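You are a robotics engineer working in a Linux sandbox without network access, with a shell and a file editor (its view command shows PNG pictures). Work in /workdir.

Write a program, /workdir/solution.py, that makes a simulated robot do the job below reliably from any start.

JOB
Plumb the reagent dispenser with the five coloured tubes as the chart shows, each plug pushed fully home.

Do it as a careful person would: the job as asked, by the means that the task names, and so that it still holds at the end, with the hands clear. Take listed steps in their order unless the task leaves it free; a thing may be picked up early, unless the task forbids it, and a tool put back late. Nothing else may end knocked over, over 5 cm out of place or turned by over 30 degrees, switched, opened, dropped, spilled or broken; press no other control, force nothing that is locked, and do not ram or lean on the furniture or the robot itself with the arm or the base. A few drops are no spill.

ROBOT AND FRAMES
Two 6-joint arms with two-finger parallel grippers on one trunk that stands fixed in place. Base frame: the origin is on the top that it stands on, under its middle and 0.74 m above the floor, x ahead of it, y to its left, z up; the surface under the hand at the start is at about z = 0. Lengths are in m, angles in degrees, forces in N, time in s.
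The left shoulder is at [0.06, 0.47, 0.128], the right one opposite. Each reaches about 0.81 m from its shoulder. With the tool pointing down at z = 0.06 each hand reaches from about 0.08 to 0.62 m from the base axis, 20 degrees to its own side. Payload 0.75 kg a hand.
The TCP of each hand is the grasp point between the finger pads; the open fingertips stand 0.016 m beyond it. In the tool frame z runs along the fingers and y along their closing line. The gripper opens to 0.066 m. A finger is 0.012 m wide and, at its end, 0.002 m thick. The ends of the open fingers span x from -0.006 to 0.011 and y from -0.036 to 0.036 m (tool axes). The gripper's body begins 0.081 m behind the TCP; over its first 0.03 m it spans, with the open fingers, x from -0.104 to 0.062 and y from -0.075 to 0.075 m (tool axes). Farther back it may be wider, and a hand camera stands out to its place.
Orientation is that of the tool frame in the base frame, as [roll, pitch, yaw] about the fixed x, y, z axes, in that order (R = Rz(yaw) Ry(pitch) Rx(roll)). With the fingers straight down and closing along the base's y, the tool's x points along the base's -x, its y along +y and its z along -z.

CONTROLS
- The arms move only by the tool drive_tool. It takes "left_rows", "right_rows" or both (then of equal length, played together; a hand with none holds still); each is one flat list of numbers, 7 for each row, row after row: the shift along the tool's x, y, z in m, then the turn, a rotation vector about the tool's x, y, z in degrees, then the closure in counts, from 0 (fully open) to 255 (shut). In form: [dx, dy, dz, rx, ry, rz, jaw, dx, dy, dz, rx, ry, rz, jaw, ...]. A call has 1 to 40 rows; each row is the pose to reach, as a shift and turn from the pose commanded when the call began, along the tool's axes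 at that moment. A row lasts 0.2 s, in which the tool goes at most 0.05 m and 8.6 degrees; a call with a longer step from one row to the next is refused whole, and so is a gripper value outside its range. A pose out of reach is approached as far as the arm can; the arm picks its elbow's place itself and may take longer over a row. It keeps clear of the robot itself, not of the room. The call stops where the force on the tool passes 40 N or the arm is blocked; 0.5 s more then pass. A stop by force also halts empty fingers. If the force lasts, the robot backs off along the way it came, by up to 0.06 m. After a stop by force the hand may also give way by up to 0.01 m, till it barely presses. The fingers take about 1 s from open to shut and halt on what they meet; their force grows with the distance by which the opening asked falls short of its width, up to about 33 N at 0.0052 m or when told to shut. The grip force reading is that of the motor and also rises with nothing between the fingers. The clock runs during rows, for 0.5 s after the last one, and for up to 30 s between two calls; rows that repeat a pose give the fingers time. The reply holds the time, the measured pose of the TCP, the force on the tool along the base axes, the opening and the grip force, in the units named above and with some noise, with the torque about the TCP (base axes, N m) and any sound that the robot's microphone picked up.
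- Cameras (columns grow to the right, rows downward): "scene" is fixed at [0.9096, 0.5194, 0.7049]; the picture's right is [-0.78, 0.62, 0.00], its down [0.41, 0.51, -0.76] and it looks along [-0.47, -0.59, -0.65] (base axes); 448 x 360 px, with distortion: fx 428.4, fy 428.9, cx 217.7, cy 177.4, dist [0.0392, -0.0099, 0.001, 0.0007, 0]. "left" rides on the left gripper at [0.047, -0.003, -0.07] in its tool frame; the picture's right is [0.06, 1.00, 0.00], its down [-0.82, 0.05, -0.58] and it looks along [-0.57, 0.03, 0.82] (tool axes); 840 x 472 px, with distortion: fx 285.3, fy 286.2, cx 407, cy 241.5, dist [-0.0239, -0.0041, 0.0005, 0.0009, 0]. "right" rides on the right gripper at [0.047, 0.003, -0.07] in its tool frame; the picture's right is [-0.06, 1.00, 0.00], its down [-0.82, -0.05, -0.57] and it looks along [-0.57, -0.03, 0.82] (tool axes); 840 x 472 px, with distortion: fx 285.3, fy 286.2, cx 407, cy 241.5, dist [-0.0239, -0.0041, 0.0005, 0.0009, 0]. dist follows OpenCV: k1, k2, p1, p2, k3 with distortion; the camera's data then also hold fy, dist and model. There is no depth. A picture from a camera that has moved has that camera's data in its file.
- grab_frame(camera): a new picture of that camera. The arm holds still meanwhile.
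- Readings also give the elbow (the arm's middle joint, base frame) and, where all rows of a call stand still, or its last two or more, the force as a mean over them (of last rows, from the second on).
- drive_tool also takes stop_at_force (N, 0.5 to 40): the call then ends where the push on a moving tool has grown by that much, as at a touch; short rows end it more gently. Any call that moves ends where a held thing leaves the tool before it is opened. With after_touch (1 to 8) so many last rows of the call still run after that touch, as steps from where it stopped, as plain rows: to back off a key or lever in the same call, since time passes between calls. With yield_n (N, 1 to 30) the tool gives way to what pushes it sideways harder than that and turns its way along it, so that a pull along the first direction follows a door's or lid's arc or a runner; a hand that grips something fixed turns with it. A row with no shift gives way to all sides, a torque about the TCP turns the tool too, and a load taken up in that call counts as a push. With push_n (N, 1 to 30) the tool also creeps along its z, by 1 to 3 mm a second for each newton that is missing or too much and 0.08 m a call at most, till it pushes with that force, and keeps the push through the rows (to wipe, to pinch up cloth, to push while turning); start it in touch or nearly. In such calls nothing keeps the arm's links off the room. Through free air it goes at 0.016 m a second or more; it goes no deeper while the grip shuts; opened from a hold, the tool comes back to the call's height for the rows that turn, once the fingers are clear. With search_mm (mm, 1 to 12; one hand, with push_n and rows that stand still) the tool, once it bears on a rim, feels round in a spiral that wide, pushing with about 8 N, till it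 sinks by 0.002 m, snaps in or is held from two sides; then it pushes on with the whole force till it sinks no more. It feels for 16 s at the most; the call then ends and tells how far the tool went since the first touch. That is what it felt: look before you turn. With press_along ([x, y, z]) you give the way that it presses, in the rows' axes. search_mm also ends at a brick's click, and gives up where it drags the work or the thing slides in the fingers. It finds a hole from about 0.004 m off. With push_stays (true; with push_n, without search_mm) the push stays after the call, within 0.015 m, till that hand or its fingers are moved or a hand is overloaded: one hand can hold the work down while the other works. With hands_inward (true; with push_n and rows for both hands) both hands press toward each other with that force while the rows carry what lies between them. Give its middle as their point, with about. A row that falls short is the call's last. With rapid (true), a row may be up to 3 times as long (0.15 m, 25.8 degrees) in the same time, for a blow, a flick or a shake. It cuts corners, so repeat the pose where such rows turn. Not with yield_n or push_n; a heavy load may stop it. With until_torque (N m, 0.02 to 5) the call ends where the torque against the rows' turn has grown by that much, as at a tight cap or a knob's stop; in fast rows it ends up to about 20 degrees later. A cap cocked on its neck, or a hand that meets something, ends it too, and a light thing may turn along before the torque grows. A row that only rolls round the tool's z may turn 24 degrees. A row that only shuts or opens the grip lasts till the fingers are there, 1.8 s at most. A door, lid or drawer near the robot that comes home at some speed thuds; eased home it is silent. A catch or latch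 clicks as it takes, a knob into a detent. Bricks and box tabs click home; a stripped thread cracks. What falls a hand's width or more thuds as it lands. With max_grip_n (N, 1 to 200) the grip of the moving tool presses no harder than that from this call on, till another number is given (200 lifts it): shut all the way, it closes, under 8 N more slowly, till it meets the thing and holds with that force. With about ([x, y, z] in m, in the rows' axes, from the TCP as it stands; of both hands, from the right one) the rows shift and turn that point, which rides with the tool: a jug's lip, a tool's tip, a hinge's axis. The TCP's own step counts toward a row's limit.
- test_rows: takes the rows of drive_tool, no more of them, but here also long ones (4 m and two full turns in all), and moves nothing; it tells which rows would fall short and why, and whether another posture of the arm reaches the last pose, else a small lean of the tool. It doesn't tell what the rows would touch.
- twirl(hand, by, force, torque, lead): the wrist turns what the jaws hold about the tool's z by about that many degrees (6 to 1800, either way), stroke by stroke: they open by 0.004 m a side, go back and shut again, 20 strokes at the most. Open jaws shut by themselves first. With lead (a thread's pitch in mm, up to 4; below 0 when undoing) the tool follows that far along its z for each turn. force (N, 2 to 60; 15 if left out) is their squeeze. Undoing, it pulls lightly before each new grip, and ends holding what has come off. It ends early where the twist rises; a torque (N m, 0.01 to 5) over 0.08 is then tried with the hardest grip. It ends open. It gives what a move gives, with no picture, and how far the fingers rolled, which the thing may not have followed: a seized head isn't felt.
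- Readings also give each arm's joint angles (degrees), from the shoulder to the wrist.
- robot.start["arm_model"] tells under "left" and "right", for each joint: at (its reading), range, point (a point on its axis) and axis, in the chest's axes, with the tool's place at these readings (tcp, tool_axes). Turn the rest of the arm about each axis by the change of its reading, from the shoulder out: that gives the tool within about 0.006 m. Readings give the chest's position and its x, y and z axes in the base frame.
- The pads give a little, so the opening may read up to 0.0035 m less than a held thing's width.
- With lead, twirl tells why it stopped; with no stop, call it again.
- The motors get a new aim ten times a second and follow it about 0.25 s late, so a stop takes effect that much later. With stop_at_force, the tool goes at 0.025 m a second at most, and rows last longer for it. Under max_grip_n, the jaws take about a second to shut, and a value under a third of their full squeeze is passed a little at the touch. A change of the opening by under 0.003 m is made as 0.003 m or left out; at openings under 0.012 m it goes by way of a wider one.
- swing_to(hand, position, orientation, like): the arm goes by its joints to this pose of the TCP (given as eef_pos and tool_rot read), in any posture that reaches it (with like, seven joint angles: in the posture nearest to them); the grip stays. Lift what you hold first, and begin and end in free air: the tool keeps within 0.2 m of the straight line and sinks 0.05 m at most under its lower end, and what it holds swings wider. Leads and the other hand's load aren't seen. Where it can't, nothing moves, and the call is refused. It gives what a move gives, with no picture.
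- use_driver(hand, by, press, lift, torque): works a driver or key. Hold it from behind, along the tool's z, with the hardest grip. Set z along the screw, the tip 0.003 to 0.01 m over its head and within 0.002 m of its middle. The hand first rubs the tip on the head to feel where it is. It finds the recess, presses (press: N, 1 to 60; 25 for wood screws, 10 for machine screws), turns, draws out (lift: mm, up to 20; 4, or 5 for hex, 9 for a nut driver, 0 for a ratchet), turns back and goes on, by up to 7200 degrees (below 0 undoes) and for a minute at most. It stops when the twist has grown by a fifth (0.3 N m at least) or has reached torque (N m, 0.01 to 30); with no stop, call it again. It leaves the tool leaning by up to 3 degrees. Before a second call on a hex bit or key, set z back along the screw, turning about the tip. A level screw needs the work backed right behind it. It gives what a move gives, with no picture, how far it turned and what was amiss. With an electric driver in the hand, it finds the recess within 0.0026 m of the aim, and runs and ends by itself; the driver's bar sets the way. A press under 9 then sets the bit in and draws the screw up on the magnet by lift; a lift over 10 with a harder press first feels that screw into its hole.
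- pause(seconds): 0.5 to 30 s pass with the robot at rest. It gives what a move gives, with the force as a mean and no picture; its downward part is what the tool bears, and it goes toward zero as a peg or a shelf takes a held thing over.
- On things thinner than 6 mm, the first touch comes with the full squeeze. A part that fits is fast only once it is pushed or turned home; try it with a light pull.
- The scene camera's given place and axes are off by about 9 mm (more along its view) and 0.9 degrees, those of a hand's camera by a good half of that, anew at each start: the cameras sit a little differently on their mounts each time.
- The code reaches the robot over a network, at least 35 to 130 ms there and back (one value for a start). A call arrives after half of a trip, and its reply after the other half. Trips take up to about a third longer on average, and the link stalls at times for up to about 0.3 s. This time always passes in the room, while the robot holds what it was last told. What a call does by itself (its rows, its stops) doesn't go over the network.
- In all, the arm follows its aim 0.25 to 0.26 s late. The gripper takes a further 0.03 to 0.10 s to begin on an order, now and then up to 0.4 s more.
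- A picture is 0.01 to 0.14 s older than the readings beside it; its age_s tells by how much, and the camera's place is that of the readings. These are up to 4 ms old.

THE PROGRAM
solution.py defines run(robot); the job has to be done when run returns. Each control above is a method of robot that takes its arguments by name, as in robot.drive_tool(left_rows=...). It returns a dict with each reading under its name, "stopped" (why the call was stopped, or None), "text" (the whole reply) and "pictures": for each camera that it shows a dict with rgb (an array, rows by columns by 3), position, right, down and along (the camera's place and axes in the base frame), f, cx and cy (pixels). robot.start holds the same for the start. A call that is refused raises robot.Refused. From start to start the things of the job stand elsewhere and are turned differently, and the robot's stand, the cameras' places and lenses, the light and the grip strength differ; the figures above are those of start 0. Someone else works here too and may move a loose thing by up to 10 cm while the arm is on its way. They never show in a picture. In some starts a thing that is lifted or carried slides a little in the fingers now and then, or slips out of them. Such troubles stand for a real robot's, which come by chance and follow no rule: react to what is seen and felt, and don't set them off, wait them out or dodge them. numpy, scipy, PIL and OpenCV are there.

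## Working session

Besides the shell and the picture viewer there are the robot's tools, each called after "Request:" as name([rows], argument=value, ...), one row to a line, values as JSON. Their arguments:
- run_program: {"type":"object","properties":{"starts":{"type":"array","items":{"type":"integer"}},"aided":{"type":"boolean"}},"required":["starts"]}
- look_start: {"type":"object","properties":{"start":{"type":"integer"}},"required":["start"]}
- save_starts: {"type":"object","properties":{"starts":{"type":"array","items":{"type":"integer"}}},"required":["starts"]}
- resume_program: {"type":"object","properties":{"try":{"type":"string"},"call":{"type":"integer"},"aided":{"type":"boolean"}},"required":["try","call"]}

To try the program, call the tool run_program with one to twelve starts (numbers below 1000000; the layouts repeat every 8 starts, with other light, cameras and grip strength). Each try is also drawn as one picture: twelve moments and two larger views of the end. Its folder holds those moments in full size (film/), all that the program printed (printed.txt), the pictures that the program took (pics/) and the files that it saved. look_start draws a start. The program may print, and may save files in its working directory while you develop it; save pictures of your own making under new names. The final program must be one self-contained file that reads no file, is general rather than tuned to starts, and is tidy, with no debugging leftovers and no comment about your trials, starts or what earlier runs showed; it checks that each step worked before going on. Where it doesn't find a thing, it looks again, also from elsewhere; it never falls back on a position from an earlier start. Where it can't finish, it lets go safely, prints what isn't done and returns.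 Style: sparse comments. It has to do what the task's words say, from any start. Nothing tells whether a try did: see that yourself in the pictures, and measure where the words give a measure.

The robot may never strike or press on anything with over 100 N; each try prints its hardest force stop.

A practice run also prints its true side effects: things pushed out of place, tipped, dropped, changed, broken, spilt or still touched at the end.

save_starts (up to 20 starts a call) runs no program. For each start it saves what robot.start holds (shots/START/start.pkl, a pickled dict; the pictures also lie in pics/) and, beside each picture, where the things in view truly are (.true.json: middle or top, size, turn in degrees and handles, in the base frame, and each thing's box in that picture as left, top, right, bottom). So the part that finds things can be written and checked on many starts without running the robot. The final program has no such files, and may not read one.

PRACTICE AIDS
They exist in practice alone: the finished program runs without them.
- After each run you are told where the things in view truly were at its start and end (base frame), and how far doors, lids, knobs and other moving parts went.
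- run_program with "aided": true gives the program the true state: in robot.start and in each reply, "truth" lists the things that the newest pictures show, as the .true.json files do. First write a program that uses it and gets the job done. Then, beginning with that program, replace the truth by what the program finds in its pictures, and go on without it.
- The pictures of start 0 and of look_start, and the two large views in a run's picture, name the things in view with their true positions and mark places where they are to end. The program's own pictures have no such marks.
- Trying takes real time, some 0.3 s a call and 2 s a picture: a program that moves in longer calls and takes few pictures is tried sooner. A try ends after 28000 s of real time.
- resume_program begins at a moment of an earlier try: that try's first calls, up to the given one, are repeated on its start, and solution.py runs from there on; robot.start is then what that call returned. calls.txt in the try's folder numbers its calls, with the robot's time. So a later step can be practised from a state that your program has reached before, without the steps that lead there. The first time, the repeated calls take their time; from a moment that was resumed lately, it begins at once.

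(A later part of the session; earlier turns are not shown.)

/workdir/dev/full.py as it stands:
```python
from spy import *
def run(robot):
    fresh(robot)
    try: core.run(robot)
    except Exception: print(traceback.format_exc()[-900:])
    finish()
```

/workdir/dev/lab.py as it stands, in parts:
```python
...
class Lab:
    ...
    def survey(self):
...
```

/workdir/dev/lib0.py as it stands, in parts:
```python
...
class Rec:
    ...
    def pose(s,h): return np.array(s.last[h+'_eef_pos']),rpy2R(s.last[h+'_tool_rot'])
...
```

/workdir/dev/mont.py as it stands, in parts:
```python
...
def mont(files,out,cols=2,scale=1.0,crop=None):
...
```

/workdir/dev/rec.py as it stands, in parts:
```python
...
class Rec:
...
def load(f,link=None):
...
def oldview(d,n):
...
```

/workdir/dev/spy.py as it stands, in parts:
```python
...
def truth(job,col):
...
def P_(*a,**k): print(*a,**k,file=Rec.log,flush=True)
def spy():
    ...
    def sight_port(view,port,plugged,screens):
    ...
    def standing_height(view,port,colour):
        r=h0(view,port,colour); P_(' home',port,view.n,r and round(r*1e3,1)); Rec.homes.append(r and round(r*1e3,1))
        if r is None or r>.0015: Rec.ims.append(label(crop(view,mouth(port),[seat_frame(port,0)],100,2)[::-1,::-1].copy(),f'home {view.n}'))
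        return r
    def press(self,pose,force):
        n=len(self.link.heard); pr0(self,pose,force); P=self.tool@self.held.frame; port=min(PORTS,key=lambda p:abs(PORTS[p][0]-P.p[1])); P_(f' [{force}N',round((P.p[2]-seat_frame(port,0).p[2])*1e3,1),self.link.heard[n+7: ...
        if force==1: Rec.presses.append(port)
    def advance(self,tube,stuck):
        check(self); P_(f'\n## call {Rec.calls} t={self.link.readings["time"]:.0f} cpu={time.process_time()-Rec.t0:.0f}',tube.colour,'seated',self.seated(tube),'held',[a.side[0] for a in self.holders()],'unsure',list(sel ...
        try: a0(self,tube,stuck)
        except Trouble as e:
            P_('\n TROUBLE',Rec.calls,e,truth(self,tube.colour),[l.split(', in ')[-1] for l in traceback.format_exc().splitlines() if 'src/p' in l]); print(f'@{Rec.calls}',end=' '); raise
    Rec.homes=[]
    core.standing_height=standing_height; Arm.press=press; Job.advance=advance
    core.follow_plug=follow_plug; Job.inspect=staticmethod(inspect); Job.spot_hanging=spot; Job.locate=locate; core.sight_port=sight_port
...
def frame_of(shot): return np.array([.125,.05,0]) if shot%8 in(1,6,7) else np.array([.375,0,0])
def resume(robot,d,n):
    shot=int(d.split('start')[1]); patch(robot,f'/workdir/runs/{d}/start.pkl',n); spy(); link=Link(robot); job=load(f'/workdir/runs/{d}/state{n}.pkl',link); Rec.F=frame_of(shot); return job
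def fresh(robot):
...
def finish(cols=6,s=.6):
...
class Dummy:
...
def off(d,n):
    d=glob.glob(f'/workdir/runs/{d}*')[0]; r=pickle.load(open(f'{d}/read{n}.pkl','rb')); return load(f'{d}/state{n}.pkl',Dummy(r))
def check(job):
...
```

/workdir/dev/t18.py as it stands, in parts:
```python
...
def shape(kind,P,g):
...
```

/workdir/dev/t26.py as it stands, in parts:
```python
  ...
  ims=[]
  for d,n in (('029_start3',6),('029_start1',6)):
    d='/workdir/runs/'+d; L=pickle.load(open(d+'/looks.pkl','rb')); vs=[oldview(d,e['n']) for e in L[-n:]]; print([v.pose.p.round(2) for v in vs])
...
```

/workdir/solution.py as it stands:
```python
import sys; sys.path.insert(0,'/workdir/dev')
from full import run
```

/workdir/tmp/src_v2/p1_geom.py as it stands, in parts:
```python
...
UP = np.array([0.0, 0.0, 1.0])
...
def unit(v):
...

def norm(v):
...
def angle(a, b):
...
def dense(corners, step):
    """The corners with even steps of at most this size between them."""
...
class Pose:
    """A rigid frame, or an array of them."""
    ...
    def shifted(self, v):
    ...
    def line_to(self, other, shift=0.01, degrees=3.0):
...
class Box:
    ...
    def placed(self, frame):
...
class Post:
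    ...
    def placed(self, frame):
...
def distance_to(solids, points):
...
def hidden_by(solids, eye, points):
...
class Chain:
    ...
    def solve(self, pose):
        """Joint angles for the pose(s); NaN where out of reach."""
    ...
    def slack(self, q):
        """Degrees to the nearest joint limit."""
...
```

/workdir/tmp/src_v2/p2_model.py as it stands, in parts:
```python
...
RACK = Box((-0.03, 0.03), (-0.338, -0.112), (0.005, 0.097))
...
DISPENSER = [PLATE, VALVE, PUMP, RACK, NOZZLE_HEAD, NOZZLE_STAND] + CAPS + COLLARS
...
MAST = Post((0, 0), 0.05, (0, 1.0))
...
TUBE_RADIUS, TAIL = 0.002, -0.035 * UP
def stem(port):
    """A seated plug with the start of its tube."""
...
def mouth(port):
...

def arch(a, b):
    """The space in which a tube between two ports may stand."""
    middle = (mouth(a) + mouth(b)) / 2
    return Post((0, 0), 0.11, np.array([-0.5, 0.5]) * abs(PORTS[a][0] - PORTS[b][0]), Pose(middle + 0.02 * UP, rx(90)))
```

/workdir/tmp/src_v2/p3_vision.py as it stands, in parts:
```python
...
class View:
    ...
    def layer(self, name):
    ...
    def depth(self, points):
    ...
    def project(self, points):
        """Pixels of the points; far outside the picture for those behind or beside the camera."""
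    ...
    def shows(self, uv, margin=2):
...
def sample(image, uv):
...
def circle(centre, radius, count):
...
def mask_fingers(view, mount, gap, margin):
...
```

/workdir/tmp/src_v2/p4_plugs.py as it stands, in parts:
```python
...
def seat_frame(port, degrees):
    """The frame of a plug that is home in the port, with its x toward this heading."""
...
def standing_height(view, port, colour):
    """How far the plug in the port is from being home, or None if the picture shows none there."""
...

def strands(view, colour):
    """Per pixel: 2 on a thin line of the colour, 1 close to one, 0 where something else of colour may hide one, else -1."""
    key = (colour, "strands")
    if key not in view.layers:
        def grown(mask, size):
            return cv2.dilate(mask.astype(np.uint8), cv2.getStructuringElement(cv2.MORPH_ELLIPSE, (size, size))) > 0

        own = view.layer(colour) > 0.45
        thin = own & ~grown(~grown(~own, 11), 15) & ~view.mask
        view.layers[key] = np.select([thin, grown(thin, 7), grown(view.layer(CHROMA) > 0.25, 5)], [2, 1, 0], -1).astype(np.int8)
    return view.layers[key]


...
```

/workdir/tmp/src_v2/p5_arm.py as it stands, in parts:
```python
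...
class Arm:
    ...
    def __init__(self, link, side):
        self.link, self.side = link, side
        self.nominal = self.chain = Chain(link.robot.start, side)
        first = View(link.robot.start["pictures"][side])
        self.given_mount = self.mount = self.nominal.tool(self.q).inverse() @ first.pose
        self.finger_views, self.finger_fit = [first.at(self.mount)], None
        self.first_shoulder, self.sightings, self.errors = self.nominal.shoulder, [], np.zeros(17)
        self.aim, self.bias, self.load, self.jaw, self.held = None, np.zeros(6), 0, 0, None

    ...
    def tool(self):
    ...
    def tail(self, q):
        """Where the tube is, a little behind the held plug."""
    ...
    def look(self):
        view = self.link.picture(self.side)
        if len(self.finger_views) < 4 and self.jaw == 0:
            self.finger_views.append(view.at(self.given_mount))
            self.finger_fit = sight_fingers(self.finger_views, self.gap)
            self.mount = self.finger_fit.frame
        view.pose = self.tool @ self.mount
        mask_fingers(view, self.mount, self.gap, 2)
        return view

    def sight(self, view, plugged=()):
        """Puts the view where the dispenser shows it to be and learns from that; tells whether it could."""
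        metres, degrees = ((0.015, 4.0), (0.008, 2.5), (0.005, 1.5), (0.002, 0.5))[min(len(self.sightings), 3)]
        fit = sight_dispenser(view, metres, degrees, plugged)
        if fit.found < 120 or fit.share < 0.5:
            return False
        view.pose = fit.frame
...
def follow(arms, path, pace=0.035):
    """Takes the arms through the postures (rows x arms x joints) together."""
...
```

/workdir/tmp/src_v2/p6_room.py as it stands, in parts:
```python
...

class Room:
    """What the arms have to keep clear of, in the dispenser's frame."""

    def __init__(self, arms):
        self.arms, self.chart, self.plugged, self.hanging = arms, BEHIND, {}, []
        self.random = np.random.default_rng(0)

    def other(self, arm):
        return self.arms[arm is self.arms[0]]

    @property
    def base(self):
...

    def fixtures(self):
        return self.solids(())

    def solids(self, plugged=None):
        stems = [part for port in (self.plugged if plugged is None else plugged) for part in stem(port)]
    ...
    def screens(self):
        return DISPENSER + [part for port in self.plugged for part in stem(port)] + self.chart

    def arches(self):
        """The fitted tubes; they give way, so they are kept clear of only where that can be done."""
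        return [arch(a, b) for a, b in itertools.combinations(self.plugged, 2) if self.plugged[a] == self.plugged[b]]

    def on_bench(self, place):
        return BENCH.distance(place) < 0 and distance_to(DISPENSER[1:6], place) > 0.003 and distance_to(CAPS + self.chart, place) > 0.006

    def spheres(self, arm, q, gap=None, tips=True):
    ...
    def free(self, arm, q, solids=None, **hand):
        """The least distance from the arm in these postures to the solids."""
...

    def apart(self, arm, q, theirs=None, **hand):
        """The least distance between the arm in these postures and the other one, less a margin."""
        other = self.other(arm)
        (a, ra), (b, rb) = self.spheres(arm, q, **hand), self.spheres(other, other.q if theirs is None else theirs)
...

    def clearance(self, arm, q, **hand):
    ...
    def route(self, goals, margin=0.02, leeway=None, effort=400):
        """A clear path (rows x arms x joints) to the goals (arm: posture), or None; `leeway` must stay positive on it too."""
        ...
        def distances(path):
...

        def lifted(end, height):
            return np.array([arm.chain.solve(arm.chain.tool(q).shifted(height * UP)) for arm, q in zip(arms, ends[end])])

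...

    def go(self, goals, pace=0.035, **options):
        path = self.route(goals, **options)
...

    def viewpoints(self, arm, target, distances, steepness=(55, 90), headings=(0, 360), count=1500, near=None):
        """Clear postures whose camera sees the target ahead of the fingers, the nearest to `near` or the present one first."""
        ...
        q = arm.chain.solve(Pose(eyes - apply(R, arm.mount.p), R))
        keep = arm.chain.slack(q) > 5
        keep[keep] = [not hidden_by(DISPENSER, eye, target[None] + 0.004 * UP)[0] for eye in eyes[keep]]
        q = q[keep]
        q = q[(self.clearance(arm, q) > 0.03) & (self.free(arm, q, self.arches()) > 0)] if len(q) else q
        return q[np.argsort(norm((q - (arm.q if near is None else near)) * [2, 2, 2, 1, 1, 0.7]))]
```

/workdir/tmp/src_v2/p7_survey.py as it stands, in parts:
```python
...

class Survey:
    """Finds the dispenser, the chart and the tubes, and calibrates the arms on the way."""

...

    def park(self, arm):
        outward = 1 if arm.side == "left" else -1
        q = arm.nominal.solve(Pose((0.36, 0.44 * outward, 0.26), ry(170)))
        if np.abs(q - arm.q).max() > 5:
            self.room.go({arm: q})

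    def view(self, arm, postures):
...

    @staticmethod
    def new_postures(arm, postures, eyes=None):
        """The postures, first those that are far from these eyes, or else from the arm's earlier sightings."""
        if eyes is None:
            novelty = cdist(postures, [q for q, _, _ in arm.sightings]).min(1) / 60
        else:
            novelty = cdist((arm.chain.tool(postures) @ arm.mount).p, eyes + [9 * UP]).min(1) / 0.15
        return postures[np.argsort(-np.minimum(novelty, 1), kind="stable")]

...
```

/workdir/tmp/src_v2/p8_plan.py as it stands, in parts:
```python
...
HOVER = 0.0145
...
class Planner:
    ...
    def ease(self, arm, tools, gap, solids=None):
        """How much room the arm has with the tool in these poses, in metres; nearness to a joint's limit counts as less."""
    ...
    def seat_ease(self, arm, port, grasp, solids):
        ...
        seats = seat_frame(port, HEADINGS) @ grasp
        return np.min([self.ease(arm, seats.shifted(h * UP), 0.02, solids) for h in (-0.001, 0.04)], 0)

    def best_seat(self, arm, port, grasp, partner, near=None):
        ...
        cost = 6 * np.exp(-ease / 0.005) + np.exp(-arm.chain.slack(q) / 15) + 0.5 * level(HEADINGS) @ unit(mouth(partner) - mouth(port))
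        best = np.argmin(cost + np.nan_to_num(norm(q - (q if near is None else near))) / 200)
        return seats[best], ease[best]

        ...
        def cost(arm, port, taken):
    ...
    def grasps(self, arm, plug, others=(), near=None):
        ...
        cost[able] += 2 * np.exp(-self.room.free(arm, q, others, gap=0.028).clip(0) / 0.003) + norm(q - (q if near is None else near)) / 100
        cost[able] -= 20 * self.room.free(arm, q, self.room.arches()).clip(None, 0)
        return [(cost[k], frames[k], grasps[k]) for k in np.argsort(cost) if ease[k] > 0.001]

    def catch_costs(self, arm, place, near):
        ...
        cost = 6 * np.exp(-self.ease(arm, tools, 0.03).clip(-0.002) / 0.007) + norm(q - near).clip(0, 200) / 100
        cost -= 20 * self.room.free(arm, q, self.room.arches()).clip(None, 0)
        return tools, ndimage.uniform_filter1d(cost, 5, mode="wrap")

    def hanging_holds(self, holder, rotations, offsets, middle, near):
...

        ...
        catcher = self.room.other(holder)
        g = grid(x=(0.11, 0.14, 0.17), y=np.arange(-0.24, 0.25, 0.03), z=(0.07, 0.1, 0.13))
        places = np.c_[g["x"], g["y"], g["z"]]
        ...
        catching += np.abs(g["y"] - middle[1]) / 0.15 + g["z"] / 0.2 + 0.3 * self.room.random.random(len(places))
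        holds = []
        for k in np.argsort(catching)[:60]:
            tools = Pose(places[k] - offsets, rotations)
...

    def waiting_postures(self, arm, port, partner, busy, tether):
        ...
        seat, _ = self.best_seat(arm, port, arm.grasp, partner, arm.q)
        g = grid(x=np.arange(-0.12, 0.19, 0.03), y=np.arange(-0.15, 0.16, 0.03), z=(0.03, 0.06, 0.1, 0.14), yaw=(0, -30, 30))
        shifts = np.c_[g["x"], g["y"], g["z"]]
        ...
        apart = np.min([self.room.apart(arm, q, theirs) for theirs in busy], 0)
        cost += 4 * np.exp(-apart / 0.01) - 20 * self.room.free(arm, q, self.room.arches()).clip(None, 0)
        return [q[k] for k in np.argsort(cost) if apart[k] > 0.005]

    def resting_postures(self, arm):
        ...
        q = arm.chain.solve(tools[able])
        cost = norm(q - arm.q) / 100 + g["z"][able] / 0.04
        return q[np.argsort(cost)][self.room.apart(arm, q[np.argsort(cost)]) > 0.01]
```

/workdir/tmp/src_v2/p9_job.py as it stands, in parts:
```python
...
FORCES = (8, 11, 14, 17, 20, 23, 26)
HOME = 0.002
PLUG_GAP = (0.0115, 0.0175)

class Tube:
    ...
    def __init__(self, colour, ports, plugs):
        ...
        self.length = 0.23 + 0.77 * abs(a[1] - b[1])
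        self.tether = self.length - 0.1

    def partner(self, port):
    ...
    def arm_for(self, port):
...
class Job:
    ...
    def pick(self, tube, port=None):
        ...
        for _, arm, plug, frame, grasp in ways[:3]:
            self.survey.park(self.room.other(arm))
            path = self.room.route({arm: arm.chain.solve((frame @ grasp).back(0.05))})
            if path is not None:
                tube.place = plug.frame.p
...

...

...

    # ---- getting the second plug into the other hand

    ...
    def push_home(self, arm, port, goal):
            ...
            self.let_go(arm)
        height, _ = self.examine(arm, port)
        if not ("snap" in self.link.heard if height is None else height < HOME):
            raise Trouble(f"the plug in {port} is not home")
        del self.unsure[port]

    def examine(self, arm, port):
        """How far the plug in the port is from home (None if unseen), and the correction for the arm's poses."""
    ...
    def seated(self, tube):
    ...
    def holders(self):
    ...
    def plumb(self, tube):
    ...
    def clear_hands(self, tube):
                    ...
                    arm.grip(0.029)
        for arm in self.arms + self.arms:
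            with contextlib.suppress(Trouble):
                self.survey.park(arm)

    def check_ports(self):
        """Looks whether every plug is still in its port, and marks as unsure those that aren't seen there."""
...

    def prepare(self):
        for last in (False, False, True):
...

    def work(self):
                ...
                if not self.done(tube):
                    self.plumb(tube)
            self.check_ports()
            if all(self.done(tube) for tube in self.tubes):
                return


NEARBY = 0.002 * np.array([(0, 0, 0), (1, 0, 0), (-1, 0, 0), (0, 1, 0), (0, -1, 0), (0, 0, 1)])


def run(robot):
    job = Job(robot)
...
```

View /workdir/tmp/m.png

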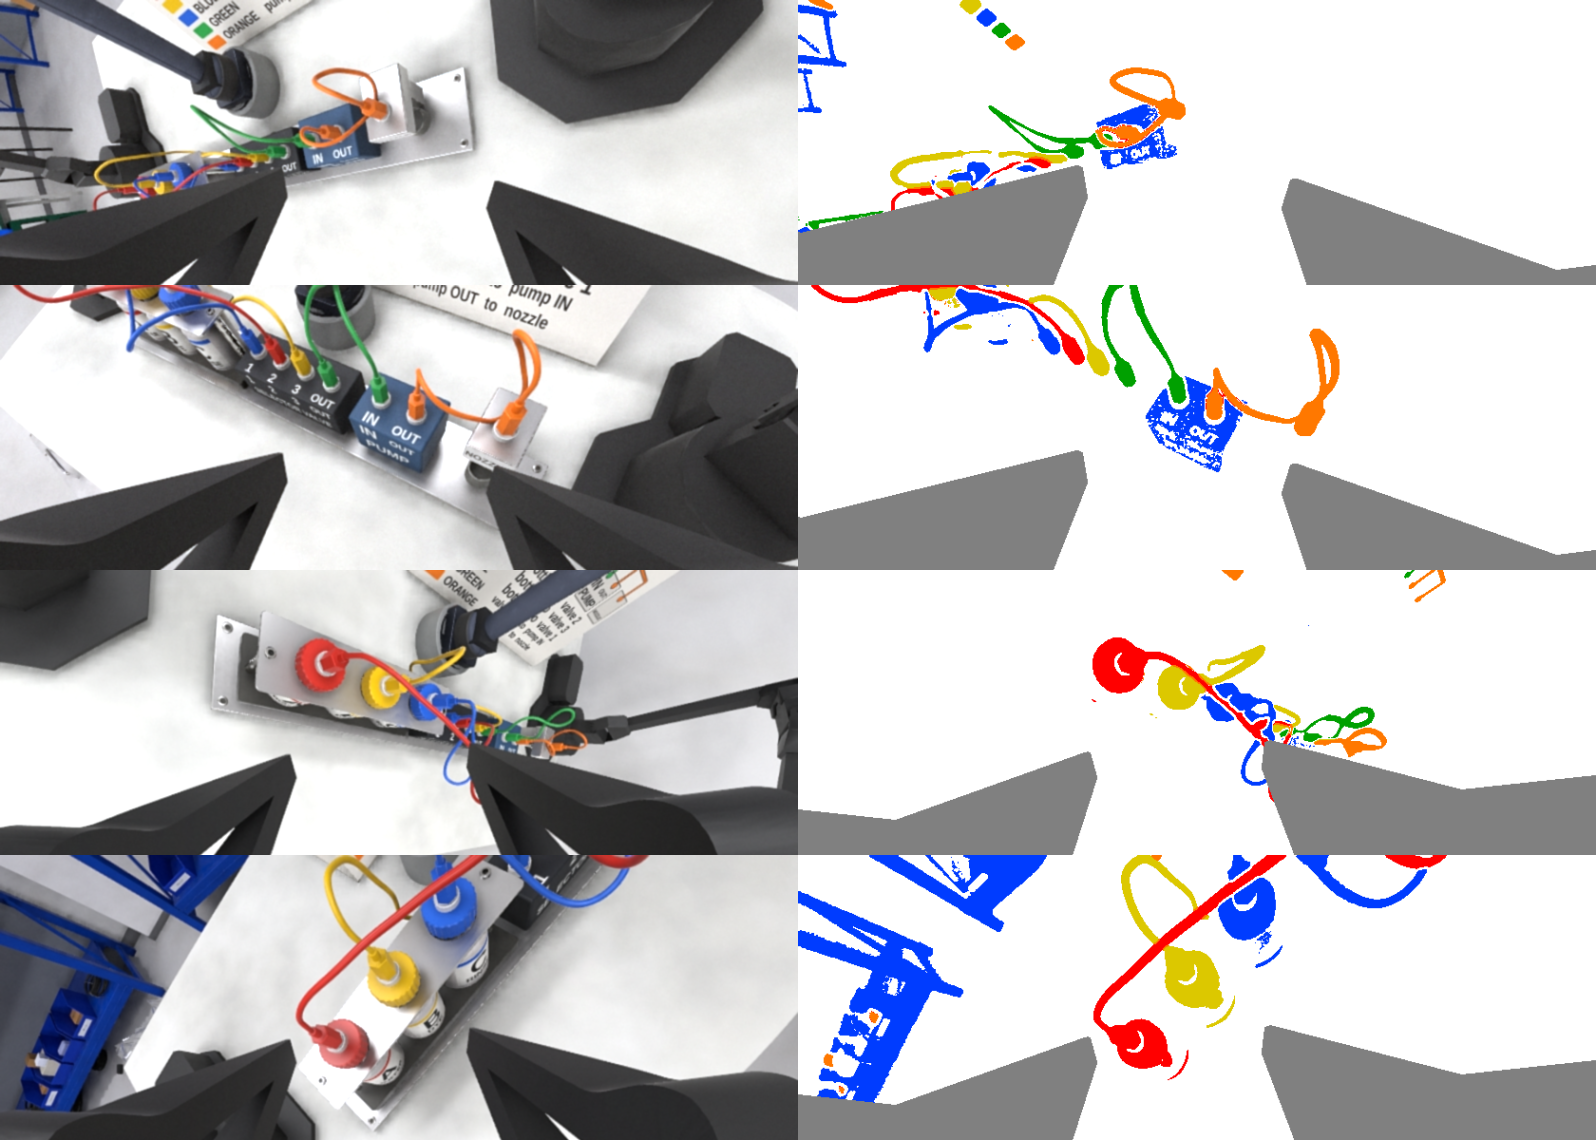

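```bash
cd /workdir; python - <<'EOF'
import re
def sub(f,a,b,n=1):
    s=open(f).read(); assert s.count(a)>=1,(f,a); assert n==0 or s.count(a)==n,(f,a,s.count(a)); open(f,'w').write(s.replace(a,b))
def cut(f,a,b=None,new=''):
    s=open(f).read(); i=s.index(a); j=s.index(b,i) if b else len(s); open(f,'w').write(s[:i]+new+s[j:])
cut('src/p2_model.py','\n\ndef arch(a, b)')
cut('src/p4_plugs.py','\n\ndef strands(view, colour)')
f='src/p6_room.py'
sub(f,'''

class Room:
''','''CELL, CELL_COUNTS, FIRST_CELL = 0.006, (71, 141, 61), np.array([-0.21, -0.45, 0])
CELLS = FIRST_CELL + CELL * np.indices(CELL_COUNTS).reshape(3, -1).T
DETOURS = ((0, 0), (0, 0.05), (0.06, 0.03), (0, 0.1), (0.06, 0.1), (0, 0.16), (0, 0.22))


def in_sight(view, points, screens, reach=0.45):
    seen = view.shows(view.project(points), 4) & (norm(points - view.pose.p) < reach)
    seen[seen] = ~hidden_by(screens, view.pose.p, points[seen])
    return seen


class Thicket:
    """The cells in which the fitted tubes may be: all that they can reach, less those that pictures show to be empty."""

    def __init__(self):
        self.cells, self.field = {}, None

    def span(self, colour, ends, length):
        cells = CELLS[norm(CELLS - ends[0]) + norm(CELLS - ends[1]) < length]
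        self.cells[colour], self.field = cells[distance_to(DISPENSER, cells) > 0.003], None

    def drop(self, colour):
        if self.cells.pop(colour, None) is not None:
            self.field = None

    def carve(self, view, screens):
        for colour, cells in self.cells.items():
            gaps = cv2.distanceTransform((view.layer(colour) < 0.35).astype(np.uint8), cv2.DIST_L2, 5)
            bare = sample(gaps, view.project(cells)) > 2.5 + 0.7 * CELL * view.focal[0] / np.maximum(view.depth(cells), 0.02)
            self.cells[colour], self.field = cells[~(bare & in_sight(view, cells, screens))], None

    def distance(self, points):
        if self.field is None:
            empty = np.ones(CELL_COUNTS, bool)
            for cells in self.cells.values():
                empty[tuple(np.round((cells - FIRST_CELL) / CELL).astype(int).T)] = False
            self.field = np.float32(empty if empty.all() else CELL * ndimage.distance_transform_edt(empty))
        index = (np.nan_to_num(points).reshape(-1, 3) - FIRST_CELL) / CELL
        return ndimage.map_coordinates(self.field, index.T, order=1, cval=1.0).reshape(np.shape(points)[:-1])


class Room:
''')
sub(f,'''        self.random = np.random.default_rng(0)
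''','''        self.thicket, self.random = Thicket(), np.random.default_rng(0)
''')
sub(f,'''    def fixtures(self):
        return self.solids(())

''','')
sub(f,'''for part in stem(port)] + self.chart
''','''for part in stem(port)] + self.chart + [MAST.placed(self.base)]
''')
cut(f,'    def arches(self)','    def on_bench')
sub(f,'''    def apart(self, arm''','''    def brush(self, arm, q, margin=0.008, **hand):
        """How deep each of the arm's spheres reaches into the fitted tubes; these give way, but may catch on it."""
        centres, radii = self.spheres(arm, q, **hand)
        return np.maximum(radii + margin - self.thicket.distance(centres), 0)

    def apart(self, arm''')
cut(f,'        def lifted(end, height)','    def go(self','''        def beside(end, back, up):
            return np.array([arm.chain.solve(arm.chain.tool(q).back(back).shifted(up * UP)) for arm, q in zip(arms, ends[end])])

        def faults(corners):
            """How far the path falls short of being clear, and how far it drags the arms through the tubes."""
            if np.isnan(corners).any():
                return np.inf, np.inf
            path = dense(corners, 3.0)
            places = [arm.chain.tool(path[:, k]).p for k, arm in enumerate(arms)]
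            gone = np.stack([norm(p[:, None] - p[[0, -1]]) for p in places], -1)
            gone = np.concatenate([gone, gone.max(-1, keepdims=True)], -1)
            spare = [distances(path) - np.minimum(margin, (at_ends - 0.003 + 0.2 * gone).min(1))]
            spare += [0.002 * (arm.chain.slack(path[:, k]) - min(arm.chain.slack(ends[:, k]).min(), 0) + 1) for k, arm in enumerate(arms)]
            spare += [leeway(dict(zip(arms, np.swapaxes(path, 0, 1))))] if leeway else []
            drag = sum(np.sum(self.brush(arm, path[:, k], 0.012) * norm(np.gradient(self.spheres(arm, path[:, k])[0], axis=0)))
                       for k, arm in enumerate(arms))
            return sum(np.maximum(-part, 0).sum() for part in spare), drag and drag + 1e-6 * np.abs(np.diff(path, axis=0)).sum()

        at_ends, best, corners = distances(ends), (np.inf, np.inf), None
        for a, b in sorted(itertools.product(DETOURS, repeat=2), key=np.sum):
            trial = np.array([ends[0], beside(0, a[0], a[1] / 3), *np.linspace(beside(0, *a), beside(1, *b), 6), beside(1, b[0], b[1] / 3), ends[1]])
            trial = trial[np.r_[True, ~(np.abs(np.diff(trial, axis=0)).max((1, 2)) < 1e-6)]] if np.ptp(ends, axis=0).max() > 0.01 else trial
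            if (found := faults(trial)) < best:
                best, corners = found, trial
            if best == (0, 0):
                break
        for step in range(effort * (corners is not None)):
            if best == (0, 0) or (best[0] == 0 and step > 150):
                break
            bump = np.exp(-((np.arange(len(corners)) - self.random.uniform(1, len(corners) - 2)) / self.random.uniform(0.6, 3)) ** 2)
            bump[[0, -1]] = 0
            push = self.random.normal(size=ends[0].shape) * [1, 1, 1, 2, 2, 2] * self.random.uniform(1, 12)
            trial = corners + bump[:, None, None] * push * (self.random.random(push.shape) < 0.4)
            if (found := faults(trial)) < best:
                best, corners = found, trial
        return corners if best[0] == 0 else None

''')
sub(f,'''(self.free(arm, q, self.arches()) > 0)]''','''~self.brush(arm, q, 0.015).any(-1)]''')

f='src/p5_arm.py'
sub(f,'''self.finger_views, self.finger_fit = [first.at(self.mount)], None''','''self.finger_views, self.finger_fit, self.wide_view = [first.at(self.mount)], None, None''')
sub(f,'''        mask_fingers(view, self.mount, self.gap, 2)
        return view
''','''        mask_fingers(view, self.mount, self.gap, 2)
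        if self.jaw == 0:
            self.wide_view = view
        return view

    def outlook(self, q):
        """A view that tells what the camera would have in its picture in this posture."""
        return self.wide_view.at(self.chain.tool(q) @ self.mount)
''')

f='src/p7_survey.py'
s=open(f).read()+'''
    def best_view(self, targets, distances, steepness, gain, least):
        """A picture of one of the targets for which `gain` is greatest; None if that stays under `least`."""
        options = []
        for arm, target in itertools.product(self.room.arms, targets):
            postures = self.room.viewpoints(arm, target, distances, steepness, count=4000)
            other = self.room.other(arm)
            effort = np.abs(other.q - self.parked(other)).max() / 1000
            options += [(gain(arm.outlook(q)) / (1 + effort + np.abs(q - arm.q).max() / 1000), arm, q) for q in postures[::len(postures) // 40 + 1]]
        for _, arm, q in sorted((option for option in options if option[0] > least), key=lambda option: -option[0])[:4]:
            self.park(self.room.other(arm))
            view = self.view(arm, [q])
            if view is not None:
                return view
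        return None

    def trace(self):
        """Looks at the fitted tubes from several sides, to learn where they run."""
        views, screens, thicket = [], self.room.screens(), self.room.thicket
        while thicket.cells and len(views) < 8:
            cells = np.vstack(list(thicket.cells.values()))
            cells = cells[self.room.random.permutation(len(cells))[:300]]
            if len(cells) < 30:
                break
            earlier = [(in_sight(view, cells, screens), unit(cells - view.pose.p)) for view in views]
            need = 0.55 ** sum((seen for seen, _ in earlier), np.zeros(len(cells)))

            def gain(view):
                rays = unit(cells - view.pose.p)
                fresh = np.min([need] + [need * np.where(seen, norm(np.cross(rays, old)) / 0.6, 1) for seen, old in earlier], 0)
                return np.mean(fresh * in_sight(view, cells, screens))

            view = self.best_view([np.average(cells, 0, need), *cells[np.argsort(-need)[:2]]], (0.24, 0.36), (20, 90), gain, 0.12)
            if view is None:
                break
            views.append(view)
            thicket.carve(view, screens)

    def gauge(self):
        """How high each plug stands in its port, seen from close by and low down; None for those that can't be seen so."""
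        readings, eyes, screens = {port: [] for port in self.room.plugged}, collections.defaultdict(list), self.room.screens()

        def worth(view, port):
            middle = seat_frame(port, 0).p
            toward = view.pose.p - middle
            front = middle + 0.012 * unit(toward * [1, 1, 0]) + np.array([[-0.008], [0.008]]) * UP
            new = all(angle(toward, eye - middle) > 20 for eye in eyes[port])
            plain = self.room.thicket.distance(np.linspace(middle + 0.035 * unit(toward), view.pose.p, 15)).min() > 0.003
            return new * in_sight(view, front, screens, 0.2).all() * (angle(toward, UP) > 58) * (1.3 - 2 * norm(toward) - 0.6 * (not plain))

        tries = collections.Counter()
        while pending := [port for port, heights in readings.items() if tries[port] < 4 and len(heights) < 3 and not 0 < len(heights) == sum(h < CLEARLY_HOME for h in heights)]:
            tries[pending[0]] += 1
            view = self.best_view([seat_frame(pending[0], 0).p], (0.12, 0.19), (0, 30),
                                  lambda outlook: worth(outlook, pending[0]) and sum(worth(outlook, port) for port in pending), 0.1)
            for port in [port for port in pending if view is not None and worth(view, port)]:
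                eyes[port].append(view.pose.p)
                height = standing_height(view.at(sight_port(view, port, self.room.plugged, []).frame), port, self.room.plugged[port])
                readings[port].append(np.inf if height is None else height)
        return {port: np.median(heights) if heights else None for port, heights in readings.items()}
'''
s=s.replace('''    def park(self, arm):
        outward = 1 if arm.side == "left" else -1
        q = arm.nominal.solve(Pose((0.36, 0.44 * outward, 0.26), ry(170)))
        if np.abs(q - arm.q).max() > 5:
            self.room.go({arm: q})
''','''    @staticmethod
    def parked(arm):
        return arm.nominal.solve(Pose((0.36, 0.44 if arm.side == "left" else -0.44, 0.26), ry(170)))

    def park(self, arm):
        if np.abs(self.parked(arm) - arm.q).max() > 5:
            self.room.go({arm: self.parked(arm)})
''').replace('''class Survey:''','''HOME, CLEARLY_HOME = 0.0022, 0.0017


class Survey:''')
open(f,'w').write(s)

f='src/p8_plan.py'
sub(f,'''        return np.min([self.ease(arm, seats.shifted(h * UP), 0.02, solids) for h in (-0.001, 0.04)], 0)
''','''        return np.min([self.ease(arm, tools, 0.02, solids) for tools in (seats.shifted(-0.001 * UP), seats.shifted(0.04 * UP), seats.back(0.035))], 0)

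    def brushing(self, arm, tools, gap):
        """What speaks against these poses of the tool, as they are among the fitted tubes."""
        q = arm.chain.solve(tools)
        return np.where(np.isnan(q).any(-1), 1.0, 100 * self.room.brush(arm, np.nan_to_num(q), gap=gap).sum(-1))
''')
sub(f,'''        best = np.argmin(cost + np''','''        tools = seats @ grasp
        cost += sum(self.brushing(arm, way, 0.02) for way in (tools, tools.shifted(0.04 * UP), tools.back(0.05), tools.back(0.1))) / 3
        eyes = (tools @ arm.mount).p + HOVER * UP
        cost += 3 * hidden_by([stem(other)[0] for other in self.room.plugged if other != port], mouth(port), eyes)
        best = np.argmin(cost + np''')
sub(f,'''        cost[able] -= 20 * self.room.free(arm, q, self.room.arches()).clip(None, 0)
''','''        cost[able] += (self.brushing(arm, tools[able], 0.03) + self.brushing(arm, tools[able].back(0.05), 0.03)) / 2
''')
sub(f,'''        cost -= 20 * self.room.free(arm, q, self.room.arches()).clip(None, 0)
        return tools,''','''        cost += self.brushing(arm, tools, 0.03).clip(0, 20)
        return tools,''')
sub(f,'''z=(0.07, 0.1, 0.13))''','''z=(0.07, 0.1, 0.13, 0.17))''')
sub(f,'''        holds = []
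''','''        catching += 4 * np.exp(-self.room.thicket.distance(places[:, None] + np.arange(0, 0.2, 0.02)[:, None] * UP).min(1) / 0.025)
        holds = []
''')
sub(f,'''z=(0.03, 0.06, 0.1, 0.14), yaw''','''z=(0.03, 0.06, 0.1, 0.14, 0.18), yaw''')
sub(f,'''        cost += 4 * np.exp(-apart / 0.01) - 20 * self.room.free(arm, q, self.room.arches()).clip(None, 0)
''','''        cost += 4 * np.exp(-apart / 0.01) + 2 * self.brushing(arm, tools[able], 0.015)
''')
sub(f,'''        cost = norm(q - arm.q) / 100 + g["z"][able] / 0.04
''','''        cost = norm(q - arm.q) / 100 + g["z"][able] / 0.04 + self.brushing(arm, tools[able], 0.03)
''')

f='src/p9_job.py'
sub(f,'HOME = 0.002\n','')
sub(f,'''        height, _ = self.examine(arm, port)
        if not''','''        height, _ = self.examine(arm, port)
        self.withdraw(arm)
        if not''')
sub(f,'''    # ---- getting the second plug''','''    def withdraw(self, arm):
        """Draws the hand out from under the tube that it has let go of, as straight back as there is room."""
        ways = []
        for k, (back, up) in enumerate(((0.07, 0), (0.06, 0.025), (0.045, 0.05), (0.03, 0.07), (0, 0.08))):
            path = arm.chain.solve(arm.tool.line_to(arm.tool.back(back).shifted(up * UP)))
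            if arm.chain.slack(path).min() > -2 and self.room.clearance(arm, path).min() > min(self.room.clearance(arm, arm.q) - 0.002, 0.005):
                ways.append((0.3 * k + 100 * self.room.brush(arm, path).sum(-1).mean(), path))
        if ways:
            follow([arm], min(ways, key=lambda way: way[0])[1][:, None], 0.02)

    def give_way(self, tube, arm):
        """Parks the empty hand without taking it through the tube."""
        ends = [seat_frame(port, 0).out(TAIL) for port in self.seated(tube)] + [other.tail(other.q) for other in self.holders()]
        if len(ends) == 2:
            self.room.thicket.span(tube.colour, ends, tube.between_tails)
        try:
            self.survey.park(arm)
        finally:
            if len(self.seated(tube)) < 2:
                self.room.thicket.drop(tube.colour)

    # ---- getting the second plug''')
sub(f,'''        self.tether = self.length - 0.1
''','''        self.between_tails, self.tether = self.length - 2 * norm(TAIL), self.length - 0.1
''')
sub(f,'''            self.survey.park(self.room.other(arm))
            if stuck:
                self.lay_down''','''            self.give_way(tube, self.room.other(arm))
            if stuck:
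                self.lay_down''')
sub(f,'''        for arm in self.arms + self.arms:
            with contextlib.suppress(Trouble):
                self.survey.park(arm)
''','''        for arm in self.arms + self.arms:
            with contextlib.suppress(Trouble):
                self.give_way(tube, arm)
''')
cut(f,'    def check_ports(self)','    def prepare','''    def trace(self):
        """Learns anew where the fitted tubes run."""
        for tube in self.tubes:
            self.room.thicket.drop(tube.colour)
            if len(self.seated(tube)) == 2:
                self.room.thicket.span(tube.colour, [seat_frame(port, 0).out(TAIL) for port in self.seated(tube)], tube.between_tails)
        with contextlib.suppress(Trouble):
            self.survey.trace()

    def check_ports(self):
        """Marks as unsure the plugs that aren't seen to be home."""
        for port, height in self.survey.gauge().items():
            if height is not None and height > HOME:
                self.unsure[port] = next(tube.arm_for(port) for tube in self.tubes if port in tube.ports.values())

''')
sub(f,'''                    self.plumb(tube)
''','''                    self.plumb(tube)
                    self.trace()
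''')
cut(f,'NEARBY = 0.002','def run(robot)')
EOF
grep -n "arches\|arch(" src/*.py; cat dev/spy.py | grep -n "finger_views"
```

```text
src/p7_survey.py:132:    def search(self, colour, guess):
src/p9_job.py:81:        for plugs in itertools.chain([known], self.survey.search(tube.colour, tube.place)):
62:    fv=[a.finger_views for a in job.arms]
63:    for a in job.arms: a.finger_views=[None]*4
65:    for a,f in zip(job.arms,fv): a.finger_views=f
```

```bash
cd /workdir; python - <<'EOF'
s=open('dev/spy.py').read()
s=s.replace('''    Rec.homes=[]
''','''    t0=Survey.trace; g0=Survey.gauge; go0=core.follow
    def trace(self):
        n=Rec.pics; c=time.process_time(); t0(self); P_('\\n traced',list(range(n+1,Rec.pics+1)),{k:len(v) for k,v in self.room.thicket.cells.items()},'cpu',round(time.process_time()-c))
        Rec.orthos.append(ortho(self.room.thicket.cells)); mont.mont(Rec.orthos[-6:],'o.png',3,.7)
    def gauge(self):
        n=Rec.pics; r=g0(self); P_('\\n gauged',Rec.pics-n,{k:v and round(v*1e3,1) for k,v in r.items()}); print('gauge',Rec.pics-n,[v and round(float(v)*1e3,1) for v in r.values()]); return r
    def follow(arms,path,pace=.035):
        room=Rec.job.room; p=dense(np.concatenate([[[a.q for a in arms]],path]),3.)
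        for k,a in enumerate(arms):
            b=room.brush(a,p[:,k],0); d=np.sum(b*norm(np.gradient(room.spheres(a,p[:,k])[0],axis=0)))
            if d>1e-4: P_(f' <drag {a.side[0]} c{Rec.calls} {d*1e6:.0f} deepest {b.max()*1e3:.0f}>',end='')
        go0(arms,path,pace)
    j0=Job.__init__
    def init(self,robot): j0(self,robot); Rec.job=self
    Job.__init__=init
    Survey.trace=trace; Survey.gauge=gauge; core.follow=follow; Rec.orthos=[]
    Rec.homes=[]
''').replace('''Rec.F=frame_of(shot); return job''','''Rec.F=frame_of(shot); Rec.job=job; return upgrade(job,d)''').replace('''return load(f'{d}/state{n}.pkl',Dummy(r))''','''return upgrade(load(f'{d}/state{n}.pkl',Dummy(r)),os.path.basename(d))''')
s=s.replace('''    fv=[a.finger_views for a in job.arms]
''','''    fv=[a.finger_views for a in job.arms]; job.room.thicket.field=None
''')
s+='''
def upgrade(job,d):
    if not hasattr(job.room,'thicket'):
        job.room.thicket=Thicket(); L=pickle.load(open(f'/workdir/runs/{d}/looks.pkl','rb'))
        for a in job.arms: a.wide_view=oldview(f'/workdir/runs/{d}',[e['n'] for e in L if e['side']==a.side and e['gap']>.06][0])
        for t in job.tubes: t.between_tails=t.length-.07
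    return job
BGR={'red':(0,0,255),'yellow':(0,200,220),'blue':(255,60,0),'green':(0,160,0),'orange':(0,120,255)}
def ortho(clouds,arms=()):
    im=np.full((2*340,760,3),255,np.uint8)
    def px(p,k): return (int(400+p[1]*1000),int(170+p[0]*1000)) if k==0 else (int(400+p[1]*1000),int(670-p[2]*1000))
    for k in (0,1):
        for b in (PLATE,VALVE,PUMP,RACK,NOZZLE_HEAD): cv2.rectangle(im,px(b.lo,k),px(b.hi,k),(160,160,160),1)
        for port in PORTS: cv2.circle(im,px(mouth(port),k),8,(100,100,100),1)
        for c,P in clouds.items():
            for p in P: cv2.circle(im,px(p,k),2,BGR[c],-1)
        for C,R in arms:
            for p,r in zip(C,R): cv2.circle(im,px(p,k),int(r*1000),(200,0,200),1)
    return im
'''
s=s.replace('''r=h0(view,port,colour); P_(' home',port,view.n,r and round(r*1e3,1));''','''r=h0(view,port,colour); s=seat_frame(port,0).p; tr=[round((t[0][2]-s[2])*1e3,1) for t in truth(Rec.job,colour) if norm(t[0]-s)<.012]
        P_(' home',port,view.n,r and round(r*1e3,1),'true',[float(x) for x in tr],f'd{norm(s-view.pose.p)*100:.0f} e{90-angle(view.pose.p-s,UP):.0f}');''')
open('dev/spy.py','w').write(s)
EOF
cat > dev/t28.py <<'EOF'
from spy import *
j=off('029_start3',274); L,R=j.arms
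for t in j.tubes:
    if len(j.seated(t))==2: j.room.thicket.span(t.colour,[seat_frame(p,0).out(TAIL) for p in j.seated(t)],t.between_tails)
t=time.time(); j.room.thicket.distance(np.zeros(3)); print('edt',time.time()-t)
def view(arm,postures):
    t=time.time(); p=j.room.route({arm:postures[0]}); print(arm.side,arm.outlook(postures[0]).pose.p.round(2),p is not None and len(p),time.time()-t); return arm.outlook(postures[0])
j.survey.view=view; j.survey.park=lambda a:None; j.room.thicket.carve=lambda *a:None
t=time.time(); j.survey.trace(); print(time.time()-t)
EOF
cd dev; python t28.py
```

```text
edt 0.0660245418548584
right [-0.1  -0.15  0.39] 6 0.008455991744995117
left [-0.05  0.12  0.36] 6 0.009862661361694336
right [ 0.09 -0.28  0.39] 6 0.011642932891845703
left [0.13 0.14 0.33] 6 0.009872674942016602
left [-0.14  0.03  0.41] 6 0.006337881088256836
27.67154574394226
```

```bash
cd /workdir; cat > dev/ed.py <<'EOF'
def sub(f,a,b,n=1):
    f='/workdir/'+f; s=open(f).read(); assert s.count(a)>=1,(f,a); assert n==0 or s.count(a)==n,(f,a,s.count(a)); open(f,'w').write(s.replace(a,b))
def cut(f,a,b=None,new=''):
    f='/workdir/'+f; s=open(f).read(); i=s.index(a); j=s.index(b,i) if b else len(s); open(f,'w').write(s[:i]+new+s[j:])
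G,M,V,PL,A,R,S,PN,J=('src/p1_geom.py','src/p2_model.py','src/p3_vision.py','src/p4_plugs.py','src/p5_arm.py','src/p6_room.py','src/p7_survey.py','src/p8_plan.py','src/p9_job.py')
EOF
cd dev; python - <<'EOF'
from ed import *
sub(R,'''        keep = arm.chain.slack(q) > 5
        keep[keep] = [not hidden_by(DISPENSER, eye, target[None] + 0.004 * UP)[0] for eye in eyes[keep]]
        q = q[keep]
''','''        q = q[(arm.chain.slack(q) > 5) & ~hidden_by(DISPENSER, target + 0.004 * UP, eyes)][:600]
''')
sub(S,'return np.mean(fresh * in_sight(view, cells, screens))','return np.mean(fresh * in_sight(view, cells, [RACK]))')
EOF
python -m cProfile -s cumtime t28.py | head -30
```

```text
edt 0.07590460777282715
left [-0.21 -0.01  0.38] 6 0.011590242385864258
right [-0.09 -0.21  0.42] 6 0.009889364242553711
left [-0.03  0.14  0.34] 6 0.00992894172668457
right [ 0.08 -0.14  0.36] 6 0.00914454460144043
2.7544004917144775
         1172453 function calls (1154596 primitive calls) in 4.110 seconds

   Ordered by: cumulative time

   ncalls  tottime  percall  cumtime  percall filename:lineno(function)
    540/1    0.007    0.000    4.111    4.111 {built-in method builtins.exec}
        1    0.000    0.000    4.110    4.110 t28.py:1(<module>)
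        1    0.010    0.010    2.754    2.754 p7_survey.py:158(trace)
        5    0.008    0.002    2.714    0.543 p7_survey.py:143(best_view)
       72    0.005    0.000    1.873    0.026 __init__.py:1(<module>)
       30    0.026    0.001    1.771    0.059 p6_room.py:160(viewpoints)
       30    0.015    0.000    1.216    0.041 p6_room.py:104(clearance)
    652/1    0.005    0.000    0.789    0.789 <frozen importlib._bootstrap>:1349(_find_and_load)
    650/1    0.003    0.000    0.789    0.789 <frozen importlib._bootstrap>:1304(_find_and_load_unlocked)
    623/1    0.003    0.000    0.789    0.789 <frozen importlib._bootstrap>:911(_load_unlocked)
    510/1    0.002    0.000    0.789    0.789 <frozen importlib._bootstrap_external>:1017(exec_module)
   1534/3    0.002    0.000    0.789    0.263 <frozen importlib._bootstrap>:480(_call_with_frames_removed)
        2    0.002    0.001    0.786    0.393 core.py:1(<module>)
        1    0.000    0.000    0.784    0.784 spy.py:1(<module>)
        1    0.000    0.000    0.784    0.784 rec.py:1(<module>)
        1    0.000    0.000    0.783    0.783 draw.py:1(<module>)
    80/42    0.010    0.000    0.743    0.018 p1_geom.py:200(distance_to)
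        1    0.000    0.000    0.705    0.705 p1_geom.py:1(<module>)
       38    0.497    0.013    0.628    0.017 p6_room.py:97(apart)
```

```bash
cd /workdir; cat > dev/r1.py <<'EOF'
from spy import *
def run(robot):
    job=resume(robot,'029_start3',274)
    try:
        job.trace(); job.plumb(job.tubes[-1]); job.trace(); job.check_ports(); print(job.unsure); job.clear_hands(job.tubes[0])
    except Exception: print(traceback.format_exc()[-900:])
    check(job); finish()
EOF
printf "import sys; sys.path.insert(0,'/workdir/dev')\nfrom r1 import run\n" > solution.py
```

```text
(no output)
```

Request:
resume_program(try="029_start3", call=274, aided=true)

```text
start 3: the program ran to its end; ended at 771 s after 170 calls; force stops 0; side effects: none; picture: runs/030_start3/film.png
truly, at the start (base frame, m): red tube middle [0.484, -0.176, 0.003]; red plug middle [0.508, -0.055, 0.007], turned -81.0 degrees; red plug middle [0.472, -0.053, 0.007], turned -81.0 degrees; yellow tube middle [0.495, 0.207, 0.003]; yellow plug middle [0.494, 0.086, 0.007], turned -153.0 degrees; yellow plug middle [0.461, 0.099, 0.007], turned -173.0 degrees; blue tube middle [0.544, 0.256, 0.003]; blue plug middle [0.559, 0.169, 0.007], turned -88.0 degrees; blue plug middle [0.523, 0.17, 0.007], turned -88.0 degrees; green tube middle [0.566, 0.011, 0.003]; green plug middle [0.582, -0.072, 0.007], turned -90.0 degrees; green plug middle [0.546, -0.07, 0.007], turned -81.0 degrees; orange tube middle [0.564, -0.338, 0.003]; orange plug middle [0.567, -0.25, 0.007], turned -74.0 degrees; orange plug middle [0.532, -0.256, 0.007], turned -77.0 degrees; tubing chart middle [0.188, 0.148, 0.133], turned 89.0 degrees
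truly, at the end (base frame, m): red tube middle [0.428, -0.171, 0.139]; red plug middle [0.375, -0.293, 0.129], turned -91.0 degrees; red plug middle [0.375, -0.036, 0.07], turned -150.0 degrees; yellow tube middle [0.424, -0.109, 0.161]; yellow plug middle [0.375, 0.0, 0.07], turned -110.0 degrees; yellow plug middle [0.376, -0.225, 0.129], turned -63.0 degrees; blue tube middle [0.371, -0.095, 0.173]; blue plug middle [0.375, -0.072, 0.07], turned -75.0 degrees; blue plug middle [0.375, -0.157, 0.129], turned -51.0 degrees; green tube middle [0.352, 0.046, 0.119]; green plug middle [0.375, 0.036, 0.07], turned -12.0 degrees; green plug middle [0.375, 0.102, 0.082], turned -168.0 degrees; orange tube middle [0.372, 0.171, 0.179]; orange plug middle [0.375, 0.142, 0.082], turned -96.0 degrees; orange plug middle [0.375, 0.222, 0.116], turned -131.0 degrees; buffer bottle middle [0.375, -0.293, 0.064], turned 90.0 degrees
@299 green tube: a pose is out of reach
@313 green tube: the fingers did not close on the plug
gauge 6 [1.0, 0.8, 0.8, 1.4, 0.3, 0.6, 0.3, 0.6, 1.2, 1.1]
{}
calls 444 cpu 54 pecks [1, 1] homes [1.3, 0.8, 1.0, 0.8, 0.6, 0.8, 1.4, 0.3, 0.3, 0.6, 1.1, 1.2]
```

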